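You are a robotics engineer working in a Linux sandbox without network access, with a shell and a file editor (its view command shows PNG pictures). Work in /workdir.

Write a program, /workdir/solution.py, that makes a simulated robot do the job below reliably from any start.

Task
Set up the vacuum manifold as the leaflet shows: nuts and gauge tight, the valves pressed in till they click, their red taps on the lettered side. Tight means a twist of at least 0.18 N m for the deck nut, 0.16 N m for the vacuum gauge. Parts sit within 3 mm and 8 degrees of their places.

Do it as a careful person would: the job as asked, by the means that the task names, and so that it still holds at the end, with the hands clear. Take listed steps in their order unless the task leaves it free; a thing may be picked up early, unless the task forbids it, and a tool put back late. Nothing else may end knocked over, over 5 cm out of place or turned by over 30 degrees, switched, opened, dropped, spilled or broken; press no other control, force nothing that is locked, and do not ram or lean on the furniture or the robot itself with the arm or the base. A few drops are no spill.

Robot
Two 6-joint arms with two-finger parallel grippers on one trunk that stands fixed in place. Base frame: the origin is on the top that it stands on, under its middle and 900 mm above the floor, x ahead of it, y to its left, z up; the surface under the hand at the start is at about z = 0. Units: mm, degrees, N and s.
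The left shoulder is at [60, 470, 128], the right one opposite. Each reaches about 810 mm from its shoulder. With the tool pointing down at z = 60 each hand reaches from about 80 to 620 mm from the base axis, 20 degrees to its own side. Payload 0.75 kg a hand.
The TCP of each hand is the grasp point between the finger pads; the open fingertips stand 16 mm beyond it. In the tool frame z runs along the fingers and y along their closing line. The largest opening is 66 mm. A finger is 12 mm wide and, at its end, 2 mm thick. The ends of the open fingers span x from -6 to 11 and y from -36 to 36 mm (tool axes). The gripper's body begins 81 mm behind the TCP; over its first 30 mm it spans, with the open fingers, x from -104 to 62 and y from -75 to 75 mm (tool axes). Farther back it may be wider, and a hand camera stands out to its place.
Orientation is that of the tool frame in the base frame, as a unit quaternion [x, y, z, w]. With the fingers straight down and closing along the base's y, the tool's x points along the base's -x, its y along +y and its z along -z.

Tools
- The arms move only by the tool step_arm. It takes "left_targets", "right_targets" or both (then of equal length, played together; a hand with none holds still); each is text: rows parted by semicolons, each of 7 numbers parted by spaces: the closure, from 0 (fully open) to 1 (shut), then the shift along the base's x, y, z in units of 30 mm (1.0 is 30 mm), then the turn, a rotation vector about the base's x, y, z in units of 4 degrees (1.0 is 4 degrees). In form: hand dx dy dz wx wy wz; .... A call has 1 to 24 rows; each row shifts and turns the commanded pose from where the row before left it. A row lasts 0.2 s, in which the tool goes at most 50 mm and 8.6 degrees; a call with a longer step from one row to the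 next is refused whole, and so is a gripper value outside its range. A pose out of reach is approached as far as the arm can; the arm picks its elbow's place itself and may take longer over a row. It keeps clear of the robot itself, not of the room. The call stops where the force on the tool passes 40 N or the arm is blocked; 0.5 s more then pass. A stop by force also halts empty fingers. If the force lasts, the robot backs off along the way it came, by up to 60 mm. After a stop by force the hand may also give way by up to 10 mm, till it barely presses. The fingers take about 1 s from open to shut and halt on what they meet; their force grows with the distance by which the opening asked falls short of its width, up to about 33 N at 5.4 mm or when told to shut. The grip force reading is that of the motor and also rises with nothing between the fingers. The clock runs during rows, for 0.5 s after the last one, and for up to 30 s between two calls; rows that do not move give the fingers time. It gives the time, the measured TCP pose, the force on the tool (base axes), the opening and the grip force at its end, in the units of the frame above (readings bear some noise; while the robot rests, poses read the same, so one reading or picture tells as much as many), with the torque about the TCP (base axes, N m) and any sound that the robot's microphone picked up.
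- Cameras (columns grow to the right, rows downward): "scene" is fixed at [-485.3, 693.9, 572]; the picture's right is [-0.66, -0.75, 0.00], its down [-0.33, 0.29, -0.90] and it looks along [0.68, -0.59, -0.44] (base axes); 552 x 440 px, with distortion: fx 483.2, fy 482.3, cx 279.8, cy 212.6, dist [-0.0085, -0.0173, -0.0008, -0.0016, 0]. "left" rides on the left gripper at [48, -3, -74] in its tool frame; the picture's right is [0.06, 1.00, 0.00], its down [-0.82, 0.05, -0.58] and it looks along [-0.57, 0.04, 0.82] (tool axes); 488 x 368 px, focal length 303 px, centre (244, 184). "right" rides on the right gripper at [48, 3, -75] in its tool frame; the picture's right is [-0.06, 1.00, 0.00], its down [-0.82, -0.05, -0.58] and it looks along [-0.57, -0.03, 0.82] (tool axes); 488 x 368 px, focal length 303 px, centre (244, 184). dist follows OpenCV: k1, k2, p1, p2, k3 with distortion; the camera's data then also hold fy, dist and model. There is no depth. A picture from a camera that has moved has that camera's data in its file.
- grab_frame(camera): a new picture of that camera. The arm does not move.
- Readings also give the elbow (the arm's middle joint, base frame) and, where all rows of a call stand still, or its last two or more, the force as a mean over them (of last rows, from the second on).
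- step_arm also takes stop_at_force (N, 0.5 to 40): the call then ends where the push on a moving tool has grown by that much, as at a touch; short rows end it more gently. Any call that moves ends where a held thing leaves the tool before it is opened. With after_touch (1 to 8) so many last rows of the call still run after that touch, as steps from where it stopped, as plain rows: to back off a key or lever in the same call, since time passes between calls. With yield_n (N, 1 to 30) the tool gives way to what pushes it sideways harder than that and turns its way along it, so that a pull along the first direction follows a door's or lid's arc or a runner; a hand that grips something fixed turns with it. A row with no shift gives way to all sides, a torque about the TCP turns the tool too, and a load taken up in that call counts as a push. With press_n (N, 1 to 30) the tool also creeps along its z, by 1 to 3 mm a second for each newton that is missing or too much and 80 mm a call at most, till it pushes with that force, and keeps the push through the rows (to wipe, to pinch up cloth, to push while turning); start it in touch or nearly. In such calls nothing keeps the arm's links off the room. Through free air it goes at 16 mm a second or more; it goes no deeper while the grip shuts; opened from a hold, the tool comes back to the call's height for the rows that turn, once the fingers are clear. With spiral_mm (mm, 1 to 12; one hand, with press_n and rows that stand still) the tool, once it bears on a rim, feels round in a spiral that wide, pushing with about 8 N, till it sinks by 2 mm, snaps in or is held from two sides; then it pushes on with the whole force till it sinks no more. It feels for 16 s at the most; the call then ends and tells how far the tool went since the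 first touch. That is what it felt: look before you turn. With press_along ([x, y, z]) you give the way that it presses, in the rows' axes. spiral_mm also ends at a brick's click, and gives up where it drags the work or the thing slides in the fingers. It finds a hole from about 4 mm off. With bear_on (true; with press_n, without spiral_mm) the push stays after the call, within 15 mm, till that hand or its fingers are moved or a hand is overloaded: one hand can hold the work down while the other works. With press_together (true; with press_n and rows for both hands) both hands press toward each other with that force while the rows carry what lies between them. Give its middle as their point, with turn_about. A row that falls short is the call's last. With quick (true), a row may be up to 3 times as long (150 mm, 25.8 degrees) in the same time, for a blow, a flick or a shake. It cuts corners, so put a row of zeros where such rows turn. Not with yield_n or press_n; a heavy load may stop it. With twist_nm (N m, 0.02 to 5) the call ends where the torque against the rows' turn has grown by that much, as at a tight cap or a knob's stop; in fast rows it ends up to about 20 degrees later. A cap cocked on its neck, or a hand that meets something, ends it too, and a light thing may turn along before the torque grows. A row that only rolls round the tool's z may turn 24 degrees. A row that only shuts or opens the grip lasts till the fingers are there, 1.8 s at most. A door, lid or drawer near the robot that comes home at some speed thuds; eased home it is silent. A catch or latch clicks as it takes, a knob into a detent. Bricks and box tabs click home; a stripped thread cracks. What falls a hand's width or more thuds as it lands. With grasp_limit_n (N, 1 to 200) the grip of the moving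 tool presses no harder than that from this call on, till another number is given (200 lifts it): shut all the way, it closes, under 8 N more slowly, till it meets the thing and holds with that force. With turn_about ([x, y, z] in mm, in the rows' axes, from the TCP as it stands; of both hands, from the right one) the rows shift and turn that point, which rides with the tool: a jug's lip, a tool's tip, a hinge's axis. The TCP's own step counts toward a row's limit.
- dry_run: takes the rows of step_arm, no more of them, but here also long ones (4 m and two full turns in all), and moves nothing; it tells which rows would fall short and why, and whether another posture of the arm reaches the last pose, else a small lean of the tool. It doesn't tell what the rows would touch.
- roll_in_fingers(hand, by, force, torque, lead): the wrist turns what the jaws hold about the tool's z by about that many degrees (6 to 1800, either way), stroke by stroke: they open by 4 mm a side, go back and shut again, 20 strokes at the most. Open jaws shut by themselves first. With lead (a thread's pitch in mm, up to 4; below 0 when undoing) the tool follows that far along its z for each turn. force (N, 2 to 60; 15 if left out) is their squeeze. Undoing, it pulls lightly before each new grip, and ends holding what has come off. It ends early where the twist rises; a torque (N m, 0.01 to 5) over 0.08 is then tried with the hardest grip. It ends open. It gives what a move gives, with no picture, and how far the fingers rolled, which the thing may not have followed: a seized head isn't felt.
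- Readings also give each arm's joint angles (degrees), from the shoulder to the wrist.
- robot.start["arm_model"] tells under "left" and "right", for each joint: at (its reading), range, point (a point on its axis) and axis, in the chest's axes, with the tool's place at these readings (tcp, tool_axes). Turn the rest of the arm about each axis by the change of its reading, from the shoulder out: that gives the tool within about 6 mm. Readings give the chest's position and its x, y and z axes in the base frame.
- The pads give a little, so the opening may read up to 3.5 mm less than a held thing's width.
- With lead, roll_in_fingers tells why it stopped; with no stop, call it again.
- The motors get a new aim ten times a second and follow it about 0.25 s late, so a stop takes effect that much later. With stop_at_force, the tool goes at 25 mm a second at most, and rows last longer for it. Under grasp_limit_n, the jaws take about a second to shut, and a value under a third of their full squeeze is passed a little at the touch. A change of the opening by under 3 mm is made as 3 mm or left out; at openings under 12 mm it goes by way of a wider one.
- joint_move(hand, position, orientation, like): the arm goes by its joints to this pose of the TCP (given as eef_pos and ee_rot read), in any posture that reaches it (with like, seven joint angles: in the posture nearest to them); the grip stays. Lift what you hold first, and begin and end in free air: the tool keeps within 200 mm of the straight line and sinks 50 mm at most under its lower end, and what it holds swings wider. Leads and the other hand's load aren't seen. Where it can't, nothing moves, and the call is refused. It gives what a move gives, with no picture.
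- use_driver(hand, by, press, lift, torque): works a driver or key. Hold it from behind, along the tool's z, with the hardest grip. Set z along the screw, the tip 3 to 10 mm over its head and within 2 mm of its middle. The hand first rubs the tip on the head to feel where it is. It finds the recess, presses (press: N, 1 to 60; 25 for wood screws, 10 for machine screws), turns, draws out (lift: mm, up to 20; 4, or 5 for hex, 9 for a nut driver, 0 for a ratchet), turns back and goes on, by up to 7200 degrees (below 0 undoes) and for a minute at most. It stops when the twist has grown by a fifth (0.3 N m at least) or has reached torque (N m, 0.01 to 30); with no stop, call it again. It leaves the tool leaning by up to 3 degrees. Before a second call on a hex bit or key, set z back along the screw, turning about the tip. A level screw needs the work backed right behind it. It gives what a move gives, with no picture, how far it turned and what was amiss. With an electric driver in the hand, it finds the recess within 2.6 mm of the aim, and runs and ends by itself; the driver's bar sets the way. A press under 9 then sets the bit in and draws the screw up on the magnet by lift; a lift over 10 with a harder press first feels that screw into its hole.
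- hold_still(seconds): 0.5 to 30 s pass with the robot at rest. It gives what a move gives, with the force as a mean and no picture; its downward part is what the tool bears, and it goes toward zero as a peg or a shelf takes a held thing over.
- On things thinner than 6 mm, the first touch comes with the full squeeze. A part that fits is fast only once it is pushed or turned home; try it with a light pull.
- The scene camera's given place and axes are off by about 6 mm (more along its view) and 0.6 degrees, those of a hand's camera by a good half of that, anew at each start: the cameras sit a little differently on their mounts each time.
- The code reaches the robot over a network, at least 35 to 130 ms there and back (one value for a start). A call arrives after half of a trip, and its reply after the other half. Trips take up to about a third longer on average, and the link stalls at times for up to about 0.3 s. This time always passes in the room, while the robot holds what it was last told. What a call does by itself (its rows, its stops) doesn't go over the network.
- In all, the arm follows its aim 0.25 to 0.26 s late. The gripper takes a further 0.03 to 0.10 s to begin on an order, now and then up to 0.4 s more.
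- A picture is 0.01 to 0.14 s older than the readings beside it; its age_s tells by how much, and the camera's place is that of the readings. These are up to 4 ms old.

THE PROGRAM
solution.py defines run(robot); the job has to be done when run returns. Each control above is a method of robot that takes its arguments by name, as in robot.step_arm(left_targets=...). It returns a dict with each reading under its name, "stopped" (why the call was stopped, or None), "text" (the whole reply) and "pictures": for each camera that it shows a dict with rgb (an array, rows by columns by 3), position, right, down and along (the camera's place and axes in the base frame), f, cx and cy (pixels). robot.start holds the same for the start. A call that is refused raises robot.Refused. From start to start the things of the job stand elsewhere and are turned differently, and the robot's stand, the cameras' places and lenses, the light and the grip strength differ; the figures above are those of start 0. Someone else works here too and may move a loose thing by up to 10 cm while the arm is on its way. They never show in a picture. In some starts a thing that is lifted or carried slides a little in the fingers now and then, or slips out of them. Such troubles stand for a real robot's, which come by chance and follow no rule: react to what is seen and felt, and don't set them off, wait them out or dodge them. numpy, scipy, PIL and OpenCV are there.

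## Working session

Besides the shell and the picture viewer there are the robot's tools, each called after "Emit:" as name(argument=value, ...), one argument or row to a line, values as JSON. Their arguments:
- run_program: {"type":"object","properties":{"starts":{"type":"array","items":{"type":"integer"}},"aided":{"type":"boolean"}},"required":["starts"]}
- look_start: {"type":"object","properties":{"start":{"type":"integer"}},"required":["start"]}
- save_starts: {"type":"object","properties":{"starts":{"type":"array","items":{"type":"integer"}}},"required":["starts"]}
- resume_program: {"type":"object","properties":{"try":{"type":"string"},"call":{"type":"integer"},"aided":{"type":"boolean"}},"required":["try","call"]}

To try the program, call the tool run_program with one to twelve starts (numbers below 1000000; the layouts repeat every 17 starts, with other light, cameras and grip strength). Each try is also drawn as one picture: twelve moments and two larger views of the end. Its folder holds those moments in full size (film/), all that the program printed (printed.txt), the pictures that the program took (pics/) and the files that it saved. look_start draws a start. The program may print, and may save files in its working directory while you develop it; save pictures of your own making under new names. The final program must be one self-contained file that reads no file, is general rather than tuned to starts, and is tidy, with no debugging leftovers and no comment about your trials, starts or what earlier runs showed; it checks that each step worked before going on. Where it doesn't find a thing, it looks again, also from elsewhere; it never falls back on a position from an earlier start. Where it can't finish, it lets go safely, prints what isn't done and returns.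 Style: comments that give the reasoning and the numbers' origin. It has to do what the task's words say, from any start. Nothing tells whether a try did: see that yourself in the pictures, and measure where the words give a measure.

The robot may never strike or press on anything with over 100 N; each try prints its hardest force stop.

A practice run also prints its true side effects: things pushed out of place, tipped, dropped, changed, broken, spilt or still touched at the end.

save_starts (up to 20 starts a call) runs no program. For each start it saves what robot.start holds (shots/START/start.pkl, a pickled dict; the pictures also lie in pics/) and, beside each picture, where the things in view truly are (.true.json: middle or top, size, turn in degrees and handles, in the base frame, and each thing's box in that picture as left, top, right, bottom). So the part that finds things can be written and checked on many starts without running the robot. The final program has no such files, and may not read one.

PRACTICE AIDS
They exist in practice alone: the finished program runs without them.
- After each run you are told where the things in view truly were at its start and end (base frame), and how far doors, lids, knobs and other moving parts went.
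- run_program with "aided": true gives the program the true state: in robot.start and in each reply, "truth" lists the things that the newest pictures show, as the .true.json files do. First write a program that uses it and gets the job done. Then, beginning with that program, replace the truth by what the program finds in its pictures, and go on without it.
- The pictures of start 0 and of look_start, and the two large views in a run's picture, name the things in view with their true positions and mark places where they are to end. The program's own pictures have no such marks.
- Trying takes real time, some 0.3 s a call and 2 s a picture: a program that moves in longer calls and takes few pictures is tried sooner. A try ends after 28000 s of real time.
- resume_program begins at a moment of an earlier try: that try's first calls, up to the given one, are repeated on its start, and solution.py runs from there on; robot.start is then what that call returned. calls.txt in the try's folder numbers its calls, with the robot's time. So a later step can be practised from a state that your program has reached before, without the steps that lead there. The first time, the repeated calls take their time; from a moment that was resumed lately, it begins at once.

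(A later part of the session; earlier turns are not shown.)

```bash
cd /workdir && cat src/c_vision.py src/d_world.py
```

```text
# ---------------------------------------------------------------------------- pictures

class Picture:
    """A hand camera's picture, white-balanced, with the searches for edges in it."""

    def __init__(self, data):
        rgb = data["rgb"].astype(np.float32)
        sample = rgb[::4, ::4].reshape(-1, 3)
        light = sample.mean(1)
        grey = (light >= np.median(light)) & (np.ptp(sample, axis=1) < .4 * light + 1)
        # Most of what is bright is the grey bench or white paper: scale that to a neutral 150.
        white = np.median(sample[grey] if grey.sum() > 50 else sample, 0) + 1
        self.rgb = cv2.GaussianBlur(rgb * (150 / white).astype(np.float32), (0, 0), .6)
        self.focal = data["f"]
        self.centre = np.array([data["cx"], data["cy"]]) - .5      # in pixel indices
        self.size = np.array(rgb.shape[1::-1])
        self.fingers = np.zeros(rgb.shape[:2], np.uint8)
        self.slopes = [cv2.Sobel(self.rgb, -1, *order, scale=.25) for order in ((1, 0), (0, 1))]

    def project(self, points):
        return points[..., :2] / np.maximum(points[..., 2:], 1) * self.focal + self.centre

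    def mask_fingers(self, tool_in_camera, opening):
        for side in (-1, 1):
            outline = self.project(apply(tool_in_camera, finger_outline(opening, side)))
            below = outline[1] + 3 * (outline[0] - outline[1])
            polygon = np.vstack([below, outline, (outline[-1, 0], below[1])])
            cv2.fillPoly(self.fingers, [polygon.round().astype(np.int32)], 1)
        self.fingers = cv2.dilate(self.fingers, np.ones((7, 7)))

    def shows(self, pixels):
        inside = ((pixels > 3) & (pixels < self.size - 4)).all(-1)
        u, v = np.moveaxis(np.clip(pixels.round().astype(int), 0, self.size - 1), -1, 0)
        return inside & (self.fingers[v, u] == 0)

    def normals(self, pose, points, along, outward):
        """The pixels of edge points and the edges' outward normals there."""
        pixels = self.project(apply(pose, points))
        along, outward = (self.project(apply(pose, points + .05 * v)) - pixels
                          for v in (along, outward))
        normal = along[:, ::-1] * (1, -1) / (np.linalg.norm(along, axis=1)[:, None] + 1e-9)
        return pixels, normal * np.where((normal * outward).sum(1) < 0, -1, 1)[:, None]

    def visible(self, shape, pose, screens=()):
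        """A shape's edge points that show, about 2.5 px apart: points, pixels, normals, kinds.

        The poses are in the camera's frame; screens are other shapes with theirs.
        """
        eye = inv(pose)[:3, 3]
        rows = shape.edges(eye)
        sight = eye - rows[:, :3]
        sight /= np.linalg.norm(sight, axis=1)[:, None]
        facing = np.array([(rows[:, k:k + 3] * sight).sum(1) for k in (6, 9)])
        rows[:, 15] = np.where(facing.min(0) > 0, rows[:, 16], rows[:, 15])
        seen = apply(pose, rows[:, :3])
        rows = rows[(facing.max(0) > .03) & (rows[:, 15] != NONE) & (seen[:, 2] > 20)
                    & self.shows(self.project(seen))]
        for other, other_pose in [(shape, pose), *screens]:
            if len(rows):
                back = inv(other_pose)
                rows = rows[~other.hides(apply(back @ pose, rows[:, :3]), back[:3, 3])]
        pixels, normal = self.normals(pose, rows[:, :3], rows[:, 3:6], rows[:, 12:15])
        keep = np.unique(np.c_[pixels // 2.5, rows[:, 17]], axis=0, return_index=True)[1]
        return rows[keep, :3], pixels[keep], normal[keep], rows[keep, 15].astype(int)

    def search(self, pixels, normal, kind, reach):
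        """The three strongest edges of the right kind along each normal: offsets, strengths."""
        steps = np.arange(-reach - 1, reach + 1.01, .5)
        profile = 0
        for aside in (-1, 0, 1):
            line = (pixels + aside * normal[:, ::-1] * (1, -1))[:, None]
            line = (line + steps[:, None] * normal[:, None]).astype(np.float32)
            profile += cv2.remap(self.rgb, line, None, cv2.INTER_CUBIC,
                                 borderMode=cv2.BORDER_REPLICATE) / 3
        value = np.einsum("ndc,nc->nd", profile, TINT[kind])
        slope = value[:, :-2] - value[:, 2:]
        slope = np.where(kind[:, None] == ANY, np.abs(slope), slope)
        before, here, after = slope[:, :-2], slope[:, 1:-1], slope[:, 2:]
        peak = np.where((here >= before) & (here > after) & (here > 2.5), here, 0)  # over the grain
        offset = steps[2:-2] + .25 * (before - after) / np.minimum(before - 2 * here + after, -1e-6)
        best = np.argsort(-peak, 1)[:, :3]
        strength = np.take_along_axis(peak, best, 1)
        strength[strength < .25 * strength[:, :1]] = 0
        return np.where(strength > 0, np.take_along_axis(offset, best, 1), 99), strength

    def best_shift(self, pixels, normal, kind, sigma):
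        """The shift, expected to be about sigma px, that lays the most points on edges."""
        reach = int(min(3 * sigma, 40))
        steps = np.arange(-reach, reach + 1, 1 + reach // 20)
        shifts = np.stack(np.meshgrid(steps, steps), -1).reshape(-1, 2)
        score = np.zeros(len(shifts))
        every = 1 + len(pixels) // 200
        for pixel, (nx, ny), k in zip(pixels[::every], normal[::every], kind[::every]):
            u, v = np.clip(pixel.round().astype(int) + shifts, 0, self.size - 1).T
            du, dv = (slope[v, u] @ TINT[k] for slope in self.slopes)
            score += edge_score(du * nx + dv * ny, du * ny - dv * nx, k) * (self.fingers[v, u] == 0)
        score *= np.exp(-.03 * (shifts ** 2).sum(1) / sigma ** 2)
        return shifts[score.argmax()]

    def scan(self, camera, parts, low, high, yaws, count=4):
        """The likeliest places of a thing that stands on the bench between two corners (x, y).

        Seen from above, the plane of a level edge shifts just as the thing does.  So the picture
        is redrawn on each such plane and the edges are slid over it, turn by turn.
        """
        cell, margin = 2.0, 90
        rows = np.vstack([np.c_[apply(pose, shape.rows[:, :3]), shape.rows[:, 12:15] @ pose[:3, :3].T,
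                                shape.rows[:, 15]][shape.rows[:, 8] > .9] for shape, pose in parts])
        rows = rows[rows[:, 6] != NONE]
        for shape, pose in parts:
            rows = rows[~shape.hides(apply(inv(pose), rows[:, :3]), 1e5 * UP)]
        rows = rows[::1 + len(rows) // 200]
        xs, ys = (np.arange(a - margin * cell, b + margin * cell, cell) for a, b in zip(low, high))
        grid = np.stack(np.meshgrid(xs, ys, [0.0], indexing="ij"), -1)[:, :, 0]
        nx, ny = len(xs) - 2 * margin, len(ys) - 2 * margin
        planes, maps = {}, {}

        def response(z, kind, direction):
            if z not in planes:
                pixels = self.project(apply(inv(camera), grid + UP * z))
                flat = cv2.remap(cv2.GaussianBlur(self.rgb, (0, 0), .7), pixels.astype(np.float32),
                                 None, cv2.INTER_LINEAR)
                planes[z] = ([cv2.Sobel(flat, -1, *order, scale=.25) for order in ((0, 1), (1, 0))],
                             cv2.erode(self.shows(pixels).astype(np.uint8), np.ones((3, 3))))
            if (z, kind, direction) not in maps:
                (dx, dy), shown = planes[z]
                dx, dy = dx @ TINT[kind], dy @ TINT[kind]
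                c, s = np.cos(direction * np.pi / 12), np.sin(direction * np.pi / 12)
                value = edge_score(dx * c + dy * s, dx * s - dy * c, kind).astype(np.float32)
                # A point that shows no edge counts against the place; a hidden one is neutral.
                maps[z, kind, direction] = (cv2.dilate(value, np.ones((3, 3))) - .3) * shown
            return maps[z, kind, direction]

        best, best_yaw = np.full((nx, ny), -1e9, np.float32), np.zeros((nx, ny))
        for yaw in yaws:
            turn = at(yaw=yaw)
            cells = (apply(turn, rows[:, :3])[:, :2] / cell).round().astype(int) + margin
            out = apply(turn, rows[:, 3:6])
            directions = (np.arctan2(out[:, 1], out[:, 0]) * 12 / np.pi).round().astype(int) % 24
            score = np.zeros((nx, ny), np.float32)
            for (i, j), direction, row in zip(cells, directions, rows):
                score += response(round(row[2]), int(row[6]), direction)[i:i + nx, j:j + ny]
            score = cv2.blur(score, (3, 3))
            best_yaw[score > best] = yaw
            best = np.maximum(best, score)
        places = []
        for _ in range(count):
            i, j = np.unravel_index(best.argmax(), best.shape)
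            if best[i, j] > .36 * len(rows):
                places.append(at(xs[i + margin], ys[j + margin], 0, best_yaw[i, j]))
            best[max(i - 6, 0):i + 7, max(j - 6, 0):j + 7] = -1e9
        return places


def edge_score(across, along, kind):
    """Near 1 where the colour changes clearly, straight across the edge and in the right sense."""
    across = np.abs(across) if kind == ANY else np.maximum(-across, 0)
    return across ** 2 / (across ** 2 + 8 * along ** 2 + 25)


# ---------------------------------------------------------------------------- the estimate

class Node:
    """A frame that hangs on another, or on the bench.  Its small errors are six of the states."""

    def __init__(self, world, name="", shape=None, hold=None):
        self.world, self.name, self.shape, self.hold = world, name, shape, hold
        self.parent, self.local, self.known = None, np.eye(4), False
        self.slot = world.new_states(6)
        world.nodes.append(self)

    def pose(self):
        return self.parent.pose() @ self.local if self.parent else self.local

    def jacobian(self):
        """How the states move this frame in the world."""
        matrix = self.parent.jacobian() if self.parent else np.zeros((6, len(self.world.cov)))
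        matrix[:, self.slot] += adjoint(self.pose())
        return matrix

    def nudge(self, change):
        self.local = self.local @ exp(change[self.slot])

    def root(self):
        """The lowest part of the stack that this one belongs to."""
        return self.parent.root() if self.parent and self.parent.shape else self

    def stack(self):
        return [part for part in self.world.parts() if part.root() is self]

    def put(self, parent, local, sigma):
        """Start afresh from this pose."""
        self.parent, self.local, self.known = parent, local, True
        self.world.cov[self.slot] = self.world.cov[:, self.slot] = 0
        self.loosen(sigma)
        return self

    def loosen(self, sigma, about=np.eye(4)):
        """Allow for a motion of this size in the axes of a frame, which is given in this one."""
        motion = adjoint(about) * sigma
        self.world.cov[self.slot, self.slot] += motion @ motion.T

    def hand_to(self, parent, sigma):
        """Hang on another frame from now on, without moving."""
        pose, motion = self.pose(), self.jacobian()
        if parent:
            motion -= parent.jacobian()
        change = np.eye(len(self.world.cov))
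        change[self.slot] = adjoint(inv(pose)) @ motion
        self.world.cov = change @ self.world.cov @ change.T
        self.parent, self.local = parent, inv(parent.pose()) @ pose if parent else pose
        self.loosen(sigma)


class World:
    """The poses of all frames with their joint covariance: an iterated Kalman filter."""

    # However many points a part shows, its model is only so exact.
    MODEL_ERROR = spread(.15, .1)

    def __init__(self):
        self.nodes, self.cov = [], np.zeros((0, 0))

    def new_states(self, count):
        self.cov = np.pad(self.cov, (0, count))
        return slice(len(self.cov) - count, len(self.cov))

    def save(self):
        return self.cov.copy(), [dict(vars(node)) for node in self.nodes]

    def restore(self, saved):
        self.cov = saved[0].copy()
        for node, values in zip(self.nodes, saved[1]):
            vars(node).update(values)

    def parts(self):
        return [node for node in self.nodes if node.shape and node.known]

    def sightings(self, picture, camera, parts):
        """For each of these parts that should show: points, pixels, normals, kinds."""
        back = inv(camera.pose())
        poses = {part: back @ part.pose() for part in self.parts()}
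        found = {}
        for part in parts:
            screens = [(other.shape, pose) for other, pose in poses.items() if other is not part]
            sighting = picture.visible(part.shape, poses[part], screens)
            if len(sighting[0]) >= 6:
                found[part] = sighting
        return found

    @staticmethod
    def gradients(picture, pose, points, normal):
        """How far the pixels go along their normals when the part moves in its own axes."""
        seen = apply(pose, points)
        slope = np.c_[normal, -(normal * seen[:, :2]).sum(1) / seen[:, 2]]
        slope = slope * picture.focal / seen[:, 2:] @ pose[:3, :3]
        return np.c_[slope, np.cross(points, slope)]

    @staticmethod
    def relative(part, camera):
        """How the states move a part against the camera, in the part's axes."""
        return adjoint(inv(part.pose())) @ (part.jacobian() - camera.jacobian())

    def fit(self, picture, camera, sight, reaches):
        """Move the states so that the edges which sight() lists lie on those of the picture."""
        size = len(self.cov)
        total, gain = np.zeros(size), self.cov
        for reach in reaches:
            matches = {}
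            for part, (points, pixels, normal, kind) in sight(reach).items():
                offset, strength = picture.search(pixels, normal, kind, reach)
                matches[part] = (points, normal, offset + (pixels * normal).sum(1)[:, None],
                                 np.minimum(strength / 10, 1), self.relative(part, camera))
            # The width of the robust weights shrinks from the search's reach to an edge's noise.
            for width in np.geomspace(reach, max(.6, reach / 6), 4):
                back = inv(camera.pose())
                information, pull = np.zeros((size, size)), np.zeros(size)
                for part, (points, normal, target, trust, motion) in matches.items():
                    pose = back @ part.pose()
                    miss = target - (picture.project(apply(pose, points)) * normal).sum(1)[:, None]
                    weight = trust / (1 + (miss / width) ** 2) ** 2
                    pick = np.arange(len(points)), weight.argmax(1)
                    rows = self.gradients(picture, pose, points, normal)
                    weighted = rows.T * weight[pick] / (1.5 * width) ** 2
                    capped = np.linalg.solve(np.eye(6) + weighted @ rows * self.MODEL_ERROR ** 2,
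                                             weighted)
                    information += motion.T @ (capped @ rows) @ motion
                    pull += motion.T @ (capped @ miss[pick])
                gain = np.linalg.solve(np.eye(size) + self.cov @ information, self.cov)
                change = gain @ (pull + information @ total) - total
                total += change
                for node in self.nodes:
                    node.nudge(change)
        self.cov = (gain + gain.T) / 2

    def doubt(self, picture, camera, sightings):
        """How uncertain it is, in px, where these edges lie."""
        variance = []
        for part, (points, _, normal, _) in sightings.items():
            pose = inv(camera.pose()) @ part.pose()
            rows = self.gradients(picture, pose, points, normal) @ self.relative(part, camera)
            variance.extend(((rows @ self.cov) * rows).sum(1))
        return np.sqrt(np.percentile(variance, 85))

    def match(self, picture, camera, stack, doubt):
        """Fit a stack of parts, after sliding it to where it matches best.

        Returns the parts' agreement; if that is poor, nothing is learnt and None is returned.
        """
        def sight(reach):
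            found = self.sightings(picture, camera, stack)
            if found and reach == 5 and doubt > 1:
                edges = (np.concatenate([seen[k] for seen in found.values()]) for k in (1, 2, 3))
                shift = picture.best_shift(*edges, doubt)
                for seen in found.values():
                    seen[1][:] += shift
            return found

        saved = self.save()
        self.fit(picture, camera, sight, (5, 4, 3, 2))
        counts = self.agreement(picture, camera, stack)
        shown, met = sum(counts.values(), np.zeros(2))
        # Stray edges meet a quarter of the points or so, the right ones well over half.
        if met > .5 * shown:
            return counts
        self.restore(saved)
        return None

    def agreement(self, picture, camera, parts):
        """For each part: how many of its points should show, and how many lie on an edge."""
        counts = {}
        for part, (_, pixels, normal, kind) in self.sightings(picture, camera, parts).items():
            offset = picture.search(pixels, normal, kind, 3)[0]
            counts[part] = np.array([len(pixels), (np.abs(offset).min(1) < .9).sum()])
        return counts

    def update(self, picture, camera, wanted=None):
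        """Learn from a picture, stack by stack; returns the agreement of the parts that fit."""
        stacks, counts = {}, {}
        for part, seen in self.sightings(picture, camera, self.parts()).items():
            stacks.setdefault(part.root(), {})[part] = seen
        sizes = {root: sum(len(seen[0]) for seen in stack.values()) for root, stack in stacks.items()}
        for root in sorted(stacks, key=sizes.get, reverse=True):
            doubt = self.doubt(picture, camera, stacks[root])
            seen = apply(inv(camera.pose()) @ root.pose(), root.shape.rows[:, :3])
            share = picture.shows(picture.project(seen)).mean()
            # A glimpse of a thing can fit in a wrong place, so it only counts where well foreseen.
            if sizes[root] >= 30 and doubt < (20 if share > .6 or root is wanted else 8):
                counts.update(self.match(picture, camera, list(stacks[root]), doubt) or {})
        return counts
```

```bash
cd /workdir && cat src/e_arm.py src/f_bench.py
```

```text
# ---------------------------------------------------------------------------- the arms

JOINTS = [0, 1, 3, 4, 5, 6]                   # the third of the seven readings is a dummy
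FULL_OPENING = 66.0
# Friction holds each joint back by this much (degrees) in the way that it last moved; measured
# from the readings of moves to and fro.
FRICTION_LAG = np.array([.14, .97, .52, .16, .28, .2])


class Linkage(Node):
    """An arm's joints.  Its states are each joint's offset and its give under gravity."""

    def __init__(self, world, model, chest):
        super().__init__(world)
        self.give_slot = world.new_states(6)
        self.offset, self.give = np.zeros(6), np.zeros(6)
        self.axes = np.array(model["axis"])[JOINTS]
        self.axes /= np.linalg.norm(self.axes, axis=1)[:, None]
        self.shoulder = np.array(model["point"][1]) + UP * chest[2]
        self.points = np.array(model["point"])[JOINTS] - model["point"][1]
        self.zero = self.angles = np.array(model["at"])[JOINTS]
        self.limits = np.array(model["range"])[JOINTS]
        self.tool = frame(Rotation.from_matrix(np.array(model["tool_axes"]).T).as_matrix(),
                          np.subtract(model["tcp"], model["point"][1]))
        # The task tells of errors of 2 to 6 degrees at the hand, which change with the load.
        self.parent = Node(world).put(None, frame(None, self.shoulder), spread((7, 7, 4), .4))
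        self.loosen(np.full(6, 2.0))
        world.cov[self.give_slot, self.give_slot] = np.eye(6) * .5 ** 2

    def chain(self, angles):
        """From the shoulder: the tool's pose, the joints' axes and points on them."""
        pose, axes, points = np.eye(4), [], []
        for axis, point, turn in zip(self.axes, self.points, (angles - self.zero) * DEG):
            axes.append(pose[:3, :3] @ axis)
            points.append(apply(pose, point))
            rotation = rotation_of(axis * turn)
            pose = pose @ frame(rotation, point - rotation @ point)
        return pose @ self.tool, np.array(axes), np.array(points)

    def load(self, angles):
        """Gravity's torque on each joint in N m, from rough masses of the links and the hand."""
        tool, axes, points = self.chain(angles)
        masses = ((.8, (points[1] + points[2]) / 2, 2), (.7, (points[2] + points[4]) / 2, 3),
                  (.4, points[4], 4), (.9, apply(tool, (0, 0, -110)), 6))
        torque = np.zeros(6)
        for mass, centre, joints in masses:
            lever = centre - points[:joints]
            torque[:joints] += mass * (axes[:joints, 1] * lever[:, 0] - axes[:joints, 0] * lever[:, 1])
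        return torque * 9.81e-3

    def bent(self, angles):
        return angles + self.offset + self.give * self.load(angles)

    def read_pose(self, angles):
        """The tool's pose as the robot reads it at these angles."""
        return frame(None, self.shoulder) @ self.chain(angles)[0]

    def pose(self, angles=None):
        return self.parent.pose() @ self.chain(self.bent(self.angles if angles is None else angles))[0]

    def jacobian(self):
        _, axes, points = self.chain(self.bent(self.angles))
        turns = adjoint(self.parent.pose()) @ np.c_[np.cross(points, axes), axes].T * DEG
        matrix = self.parent.jacobian()
        matrix[:, self.slot], matrix[:, self.give_slot] = turns, turns * self.load(self.angles)
        return matrix

    def nudge(self, change):
        self.offset, self.give = self.offset + change[self.slot], self.give + change[self.give_slot]

    def rates(self, angles):
        """The tool's shift and turn for a degree of each joint."""
        tool, axes, points = self.chain(angles)
        return np.c_[np.cross(axes, tool[:3, 3] - points), axes].T * DEG

    def solve(self, target, angles, pose_at):
        """The angles near these at which pose_at gives the target; None if there are none."""
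        for _ in range(40):
            miss = gap(pose_at(angles), target)
            if np.abs(miss / spread(.01, .005)).max() < 1:
                return angles
            step = np.linalg.lstsq(self.rates(angles), miss, rcond=None)[0]
            angles = angles + step / max(1, np.abs(step).max() / 20)
        return None


class Arm:
    """Moves a hand to true poses, and keeps the estimate in step with its readings."""

    def __init__(self, robot, world, side):
        self.robot, self.world, self.side = robot, world, side
        self.links = Linkage(world, robot.start["arm_model"][side], robot.start["chest position"])
        self.tool = Node(world).put(self.links, np.eye(4), self.UNMODELLED)
        self.closure, self.held = 0.0, None
        self.note(robot.start)
        self.last_view = self.top = self.links.angles
        self.commanded = self.links.read_pose(self.links.angles)[:3, :3]
        data = robot.start["pictures"][side]
        self.mount = inv(self.links.read_pose(self.links.angles)) @ self.camera_pose(data)
        self.camera = Node(world).put(self.tool, self.mount, spread((2, 2, 4), .35))
        self.fit_fingers(Picture(data))

    # What the joints' model leaves unexplained; it changes over about 100 mm of travel.
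    UNMODELLED = spread(.7, .2)

    @staticmethod
    def camera_pose(data):
        axes = np.array([data["right"], data["down"], data["along"]]).T
        return frame(Rotation.from_matrix(axes).as_matrix(), data["position"])

    def note(self, reply):
        """Take in a reply's readings; the TCP's is finer than the angles', so it refines them."""
        angles = np.array(reply[self.side + "_joint angles"])[JOINTS]
        rates = self.links.rates(angles)[:3]
        miss = reply[self.side + "_eef_pos"] - self.links.read_pose(angles)[:3, 3]
        self.links.angles = angles + rates.T @ np.linalg.solve(rates @ rates.T + np.eye(3), miss)
        self.opening = reply[self.side + "_gripper_width"]
        self.reply = reply

    def fit_fingers(self, picture):
        """The fingers are fixed to the tool, so their outline tells where the camera sits."""
        points, along, outward = [], [], []
        for side in (-1, 1):
            outline = finger_outline(self.opening, side)
            for k, count, out in ((0, 30, -side), (1, 12, -side), (3, 30, side)):
                points.extend(np.linspace(outline[k], outline[k + 1], count + 2)[1:-1])
                along += [outline[k + 1] - outline[k]] * count
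                outward += [(0, out, 0)] * count
        points, along, outward = np.array(points), np.array(along), np.array(outward)

        def sight(_):
            pixels, normal = picture.normals(inv(self.camera.local), points, along / 50, outward)
            ok = picture.shows(pixels)
            return {self.tool: (points[ok], pixels[ok], normal[ok], np.full(ok.sum(), DARK))}

        self.world.fit(picture, self.camera, sight, (30, 20, 12, 6, 3, 2))

    def pose(self):
        return self.tool.pose()

    def photo(self):
        """A new picture.  The unmodelled error fades with the way gone since the last one."""
        data = self.robot.grab_frame(camera=self.side)["pictures"][self.side]
        way = gap(self.links.read_pose(self.last_view), self.links.read_pose(self.links.angles))
        kept = .97 * np.exp(-np.square(way / spread(100, 25)).sum())
        self.last_view = self.links.angles
        self.tool.local = exp(kept * gap(np.eye(4), self.tool.local))
        self.world.cov[self.tool.slot] *= kept
        self.world.cov[:, self.tool.slot] *= kept
        self.tool.loosen(self.UNMODELLED * np.sqrt(1 - kept ** 2))
        picture = Picture(data)
        picture.mask_fingers(inv(self.camera.local), self.opening)
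        return picture

    def angles_for(self, target, near=None):
        """The readings at which the tool is truly at the target, or None out of reach."""
        links = self.links
        angles = links.solve(target @ inv(self.tool.local), links.angles if near is None else near,
                             links.pose)
        if angles is None or (angles < links.limits[:, 0] + 2).any() \
                or (angles > links.limits[:, 1] - 2).any():
            return None
        return angles

    def send(self, steps, **options):
        """Play these shifts and turns as rows; False if a wanted stop ended them."""
        for first in range(0, len(steps), 24):
            rows = steps[first:first + 24]
            text = ";".join(" ".join(f"{v:.5f}" for v in (self.closure, *row / spread(30, 4)))
                            for row in rows)
            self.note(self.robot.step_arm(**{self.side + "_targets": text}, **options))
            for row in rows:
                self.commanded = rotation_of(row[3:]) @ self.commanded
            stopped = self.reply["stopped"]
            if stopped:
                self.commanded = self.links.read_pose(self.links.angles)[:3, :3]
            if self.held and self.opening < .6 * self.held.hold.width:
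                raise Trouble(f"the {self.held.name} slipped out of the fingers")
            if stopped and not options:
                raise Trouble(f"the {self.side} arm: {stopped}")
            if stopped:
                return False
        return True

    def play(self, commands, **options):
        """Lead the command through these joint angles."""
        steps, last = [], self.links.read_pose(self.links.angles)
        for command in commands:
            pose = self.links.read_pose(command)
            step, last = gap(last, pose), pose
            parts = int(max(np.linalg.norm(step[:3]) / 48, np.linalg.norm(step[3:]) / DEG / 8.4)) + 1
            steps += [step / parts] * parts
        return self.send(steps, **options)

    def follow(self, path, **options):
        """Go through these joint angles, each command leading its joint by the friction's lag.

        The lead is taken back at the end, or else the joints would creep on.
        """
        angles, commands, run, lag = self.links.angles, [], np.zeros(6), np.zeros(6)
        for ahead in path:
            turn = ahead - angles
            run = np.where(run * turn >= 0, run + turn, turn)
            lag = np.where(np.abs(run) > .04, FRICTION_LAG * np.sign(run), lag)
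            commands.append(ahead + lag)
            angles = ahead
        return self.play(commands + [commands[-1], angles], **options)

    def line(self, targets, step):
        """Joint angles along straight lines through true poses, at most step mm apart."""
        pose, path = self.pose(), [self.links.angles]
        for target in targets:
            way = gap(pose, target)
            rows = max(np.linalg.norm(way[:3]) / step, np.linalg.norm(way[3:]) / DEG / 7)
            for share in np.linspace(0, 1, int(rows + .99) + 1)[1:]:
                between = frame(rotation_of(way[3:] * share) @ pose[:3, :3], pose[:3, 3] + way[:3] * share)
                path.append(self.angles_for(between, path[-1]))
                if path[-1] is None:
                    raise Trouble(f"the {self.side} arm cannot reach {between[:3, 3].round()}")
            pose = target
        return path[1:] or path

    def move(self, *targets, step=35.0, **options):
        return self.follow(self.line(targets, step), **options)

    def glide(self, target, step=2.5, **options):
        """Go on towards a pose with no lead, as the joints are sliding that way already."""
        return self.play(self.line([target], step), **options)

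    def approach(self, target, point=(0, 0, 15), height=20.0):
        """Come down onto a pose with a point of the tool on its mark to about 0.7 mm.

        Small moves to and fro vanish in the friction.  So the way is a slant on which the waist
        slides too, in stages that each make up for most of the miss; the rest of it is noise.
        """
        side = np.cross(UP, target[:3, 3] - self.links.shoulder)
        slant = height * UP + 7 * side / np.linalg.norm(side)
        mark = frame(None, slant) @ target @ at(*point)
        self.move(mark @ inv(at(*point)))
        self.top = self.links.angles
        for share in (.6, .33, .13, 0):
            pose = self.pose() @ at(*point)
            miss = gap(pose, mark) * np.repeat([.75, .5], 3)
            ahead = frame(None, share * slant) @ target @ at(*point)
            aim = frame(rotation_of(miss[3:]) @ pose[:3, :3], pose[:3, 3] + miss[:3] + gap(mark, ahead)[:3])
            self.glide(aim @ inv(at(*point)))
            mark = ahead

    def relax(self):
        """Take back the lag that the joints built up in an approach, so that they stay put."""
        turn = self.links.angles - self.top
        self.play([self.links.angles - np.clip(turn, -FRICTION_LAG, FRICTION_LAG)])

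    def press(self, force, rows=1, **options):
        """Push truly straight down, which in the robot's own axes is some degrees off."""
        turn = self.links.read_pose(self.links.angles)[:3, :3] @ self.pose()[:3, :3].T
        self.play([self.links.angles] * rows, press_n=force, press_along=(turn @ -UP).tolist(), **options)

    def roll(self, angle, step=23.0, **options):
        """Turn the last joint alone, clockwise from above.

        That takes the commanded axis of the tool; the measured one sags by a degree or two.
        """
        rows = int(abs(angle) / step) + 1
        return self.send([np.r_[0, 0, 0, self.commanded[:, 2] * angle * DEG / rows]] * rows, **options)

    def rolled(self):
        """How far the last joint stands clockwise from the middle of its range."""
        return self.links.angles[5] * np.sign(self.links.axes[5] @ self.links.tool[:3, 2])

    def posture_for(self, target):
        """The readings for a pose with the elbow up and the wrist unflipped, or None."""
        x, y, _ = apply(target, (0, 0, -200)) - self.links.shoulder     # the wrist is 200 mm back
        waist = self.links.axes[0, 2] * np.arctan2(y, x) / DEG
        return self.angles_for(target, np.array([waist, 0, 70, 0, 90, 0]))

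    def raised(self, pose, height):
        """A pose lifted to this height, and drawn towards the shoulder as far as that takes."""
        inward = (self.links.shoulder - pose[:3, 3]) * (1, 1, 0)
        for share in np.arange(0, .3, .03):
            lifted = frame(None, UP * max(height - pose[2, 3], 0) + share * inward) @ pose
            if self.posture_for(lifted) is not None:
                return lifted
        raise Trouble(f"the {self.side} arm cannot reach {pose[:3, 3].round()}")

    def travel(self, target, height):
        """Rise to this height, swing over the target by the joints, and sink onto it."""
        start, end = self.raised(self.pose(), height), self.raised(target, height)
        first, last = self.posture_for(start), self.posture_for(end)
        way = [start]
        for share in np.linspace(0, 1, 2 + int(np.abs(last - first).max() / 20))[1:-1]:
            between = self.links.pose(first + share * (last - first)) @ self.tool.local
            way.append(self.raised(between, min(start[2, 3], end[2, 3])))
        self.move(*way, end, target)

    def set_opening(self, opening, **options):
        self.closure = float(np.clip(1 - opening / FULL_OPENING, 0, 1))
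        self.play([self.links.angles], **options)


# ---------------------------------------------------------------------------- finding things

BENCH_LOW, BENCH_HIGH = np.array([10, -440]), np.array([540, 610])     # where the hands can work
ON_BENCH = spread((25, 25, .2), (.1, .1, 8))       # just found: only the bench's plane is certain
NUDGED = spread((2, 2, .1), (.03, .03, .7))        # what a touch does to a loose thing
IN_RACK = spread(.4, (1.5, 1.5, 3))
# Each arm's views (x, y, z, yaw) of its half of the bench; they overlap and differ in direction.
VIEWS = {"left": ((250, 330, 230, -90), (260, 380, 220, 0), (320, 440, 220, 90), (330, 300, 240, 90),
                  (140, 140, 210, 0), (260, 200, 240, -90), (330, 200, 240, -140)),
         "right": ((250, -160, 260, 90), (250, -260, 260, 90), (250, -350, 260, 90),
                   (330, -240, 200, 0), (260, -260, 200, 170), (330, -230, 200, -70),
                   (200, -120, 200, 20))}
PARKED = {"left": (300, 380, 220, 0), "right": (300, -380, 220, 30)}
# The trunk, the arms' feet, and the back of the bench, where the leaflet and other things stand.
KEEP_OFF = np.array([[(-45, -45, 0), (45, 45, 600)], [(-50, 360, 0), (170, 580, 200)],
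                     [(-50, -580, 0), (170, -360, 200)], [(480, -900, 0), (900, 900, 600)]], float)

# How a part is gripped: the height of the finger tips on it, the opening beforehand, what the
# opening then reads, where the camera may look (in the part's axes) and how the tool may lean.
Hold = namedtuple("Hold", "z opening width yaws leans", defaults=[(0,)])
ROUND = tuple(range(-180, 180, 15))


def grip_pose(hold, yaw, lean):
    """The tool in the part's frame.  The tips end 17 mm beyond the TCP, 2.4 mm off its axis."""
    return pointing(0, 0, hold.z, yaw, lean) @ at(-2.4, 0, -17)


def hand_points(opening):
    """Points on the fingers and under the gripper's body and camera, in the tool frame."""
    fingers = np.vstack([finger_outline(opening, side)[:6] for side in (-1, 1)])
    body = [(x, y, -81) for x in (-104, -50, 0, 62) for y in (-75, 0, 75)]
    return np.vstack([fingers, (fingers[:-1] + fingers[1:]) / 2, body, (62, 0, -65)])


def box_distance(points, corners):
    """How far the nearest point is from a box; below zero inside it."""
    out = np.maximum(corners[0] - points, points - corners[1])
    return (np.linalg.norm(np.maximum(out, 0), axis=1) + np.minimum(out[:, :2].max(1), 0)
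            * (out[:, 2] < 0)).min()


class Bench:
    """The things of the job, and the ways to find them."""

    def __init__(self, robot):
        self.robot, self.world = robot, World()
        world = self.world
        self.base = Node(world, "manifold base", base_shape())
        self.deck = Node(world, "deck", deck_shape(), Hold(2.5, 66, 57.6, (0, 180)))
        # The trough is held by its middle wall; leaning, the camera sees past the fingers.
        self.trough = Node(world, "waste trough", trough_shape(), Hold(32, 36, 11, (-90, 90), (20,)))
        self.gauge = Node(world, "gauge", gauge_shape(), Hold(14, 62, 42, ROUND))
        self.rack = Node(world, "valve rack", rack_shape(45))
        self.funnel_rack = Node(world, "funnel rack", rack_shape(22.3), Hold(4, 62, 44, (0, 180)))
        self.nuts = [Node(world, f"nut {k + 1}", nut_shape(), Hold(3, 44, 24.8, ROUND)) for k in range(2)]
        self.valves, self.columns, self.funnels = (
            [Node(world, f"{name} {k + 1}", shape, hold) for k in range(4)] for name, shape, hold in (
                ("valve", valve_shape(), Hold(24, 32, 13, (90,))),
                ("column", column_shape(), Hold(19, 32, 13, ROUND)),
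                ("funnel", funnel_shape(), Hold(33, 35, 21.2, ROUND, (15, 25)))))
        self.racked = {self.rack: {}, self.funnel_rack: {}}
        for k, x in enumerate(RACK_HOLES):
            self.racked[self.rack][self.valves[k]] = at(x, -22.5, 8.2, -90)
            self.racked[self.rack][self.columns[k]] = at(x, 22.5, 8.2)
            self.racked[self.funnel_rack][self.funnels[k]] = at(x, 0, 5)
        self.left, self.right = Arm(robot, world, "left"), Arm(robot, world, "right")

    def other(self, arm):
        return self.right if arm is self.left else self.left

    def park(self, arm):
        if np.hypot(*(arm.pose()[:2, 3] - PARKED[arm.side][:2])) > 20:
            arm.travel(pointing(*PARKED[arm.side]), self.safe_height(arm))

    def look(self, arm, wanted=None):
        """Take a picture and learn from it; returns it with the agreement of the parts seen."""
        picture = arm.photo()
        return picture, self.world.update(picture, arm.camera, wanted)

    def turns_of(self, thing):
        """The turns that a search has to try, given the thing's symmetry."""
        if thing.hold and thing.hold.yaws is ROUND:
            return [0]
        if thing in (self.base, self.rack) and not thing.known:
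            return np.arange(-180, 180, 2.5)
        return yaw_of(thing.pose()) * thing.known + np.arange(-90, 90, 2.5)

    def find(self, thing, arm, picture):
        """Search a picture for a thing on the bench, and keep the place that fits best."""
        world, camera = self.world, arm.camera.pose()
        before, turns = world.save(), self.turns_of(thing)
        if not thing.known:
            for part, local in self.racked.get(thing, {}).items():
                part.put(thing, local, IN_RACK)
        stack = thing.put(None, np.eye(4), ON_BENCH).stack()
        middle = camera[:2, 3] + 200 * camera[:2, 2]
        places = picture.scan(camera, [(part.shape, part.pose()) for part in stack],
                              np.maximum(middle - 280, BENCH_LOW), np.minimum(middle + 280, BENCH_HIGH), turns)
        if thing is self.base:                # its body looks the same from both ends
            places += [place @ at(2 * BODY_X, yaw=180) for place in places]
        unplaced, best, best_score = world.save(), None, 0
        for place in places:
            if any(other.parent is None and other is not thing
                   and np.hypot(*gap(other.pose(), place)[:2]) < 25 for other in world.parts()):
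                continue
            thing.put(None, place, ON_BENCH)
            shown, met = sum((world.match(picture, arm.camera, stack, 2) or {}).values(), np.zeros(2))
            if met > max(.6 * shown, 35) and met - .5 * shown > best_score:
                best, best_score = world.save(), met - .5 * shown
            world.restore(unplaced)
        world.restore(best or before)
        return best is not None

    def search(self, arm, things, views):
        """Look from view to view until these things are found."""
        for view in views:
            arm.travel(pointing(*view), max(view[2], self.safe_height(arm)))
            picture, _ = self.look(arm)
            things = [thing for thing in things if not self.find(thing, arm, picture)]
            if not things:
                return
        raise Trouble("cannot find the " + " and the ".join(thing.name for thing in things))

    def views_of(self, arm, place):
        """Views from several sides that have this place on the bench in their middle."""
        outward = place - arm.links.shoulder
        yaws = np.arctan2(outward[1], outward[0]) / DEG + np.array([0, 70, -70, 140, -140])
        back = max(110, np.hypot(*outward[:2]) - 480)
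        views = [(*apply(at(*place[:2], 0, yaw), (-back, 0, 190)), yaw) for yaw in yaws]
        return [view for view in views if arm.posture_for(pointing(*view)) is not None
                and self.clearance(apply(pointing(*view), hand_points(FULL_OPENING)), []) > 15]

    def in_place(self, arm, thing):
        """Whether a loose thing still stands where it was; if not, it is found again."""
        thing.loosen(NUDGED)
        was = thing.pose()
        picture, counts = self.look(arm, thing)
        if thing in counts:
            return np.linalg.norm(gap(was, thing.pose())[:3]) < 15
        if arm.held:                          # what it holds blocks this camera's view
            self.park(arm)
            self.relocate(self.other(arm), thing)
            self.park(self.other(arm))
        elif not self.find(thing, arm, picture):
            self.relocate(arm, thing)
        return False

    def relocate(self, arm, thing):
        arm.set_opening(FULL_OPENING)
        self.search(arm, [thing], self.views_of(arm, thing.pose()[:3, 3]) + list(VIEWS[arm.side]))

    def safe_height(self, arm):
        """A height of the TCP at which the fingers and their load pass 30 mm over all parts."""
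        load = arm.held.stack() if arm.held else []
        tops = [part.pose()[2, 3] + part.shape.corners()[1, 2] for part in self.world.parts()
                if not part.root().parent]
        hang = [arm.pose()[2, 3] - part.pose()[2, 3] for part in load]
        return max(tops + [STUD_TOP]) + max(hang + [20]) + 30

    def clearance(self, points, ignored):
        """How far these points stay from all that stands on the bench."""
        return min([box_distance(points, corners) for corners in KEEP_OFF]
                   + [box_distance(apply(inv(part.pose()), points), part.shape.corners())
                      for part in self.world.parts() if part not in ignored and not part.root().parent])

    def best_grip(self, arm, part, pose, ignored):
        """The grip on a part at this pose that is in reach and leaves most room: merit, grip."""
        best = (-np.inf, None)
        for lean in part.hold.leans:
            for yaw in part.hold.yaws:
                grip = grip_pose(part.hold, yaw, lean)
                tool = pose @ grip
                # Beyond 20 mm more room is of no use; then an upright, unwound wrist is better.
                room = min(self.clearance(apply(tool, hand_points(part.hold.opening)), ignored), 20)
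                if room - lean / 10 > best[0]:
                    angles = arm.posture_for(at(z=80) @ tool)
                    if angles is not None and arm.posture_for(tool) is not None:
                        best = max(best, (room - lean / 10 - abs(angles[5]) / 50, grip), key=lambda b: b[0])
        return best
```

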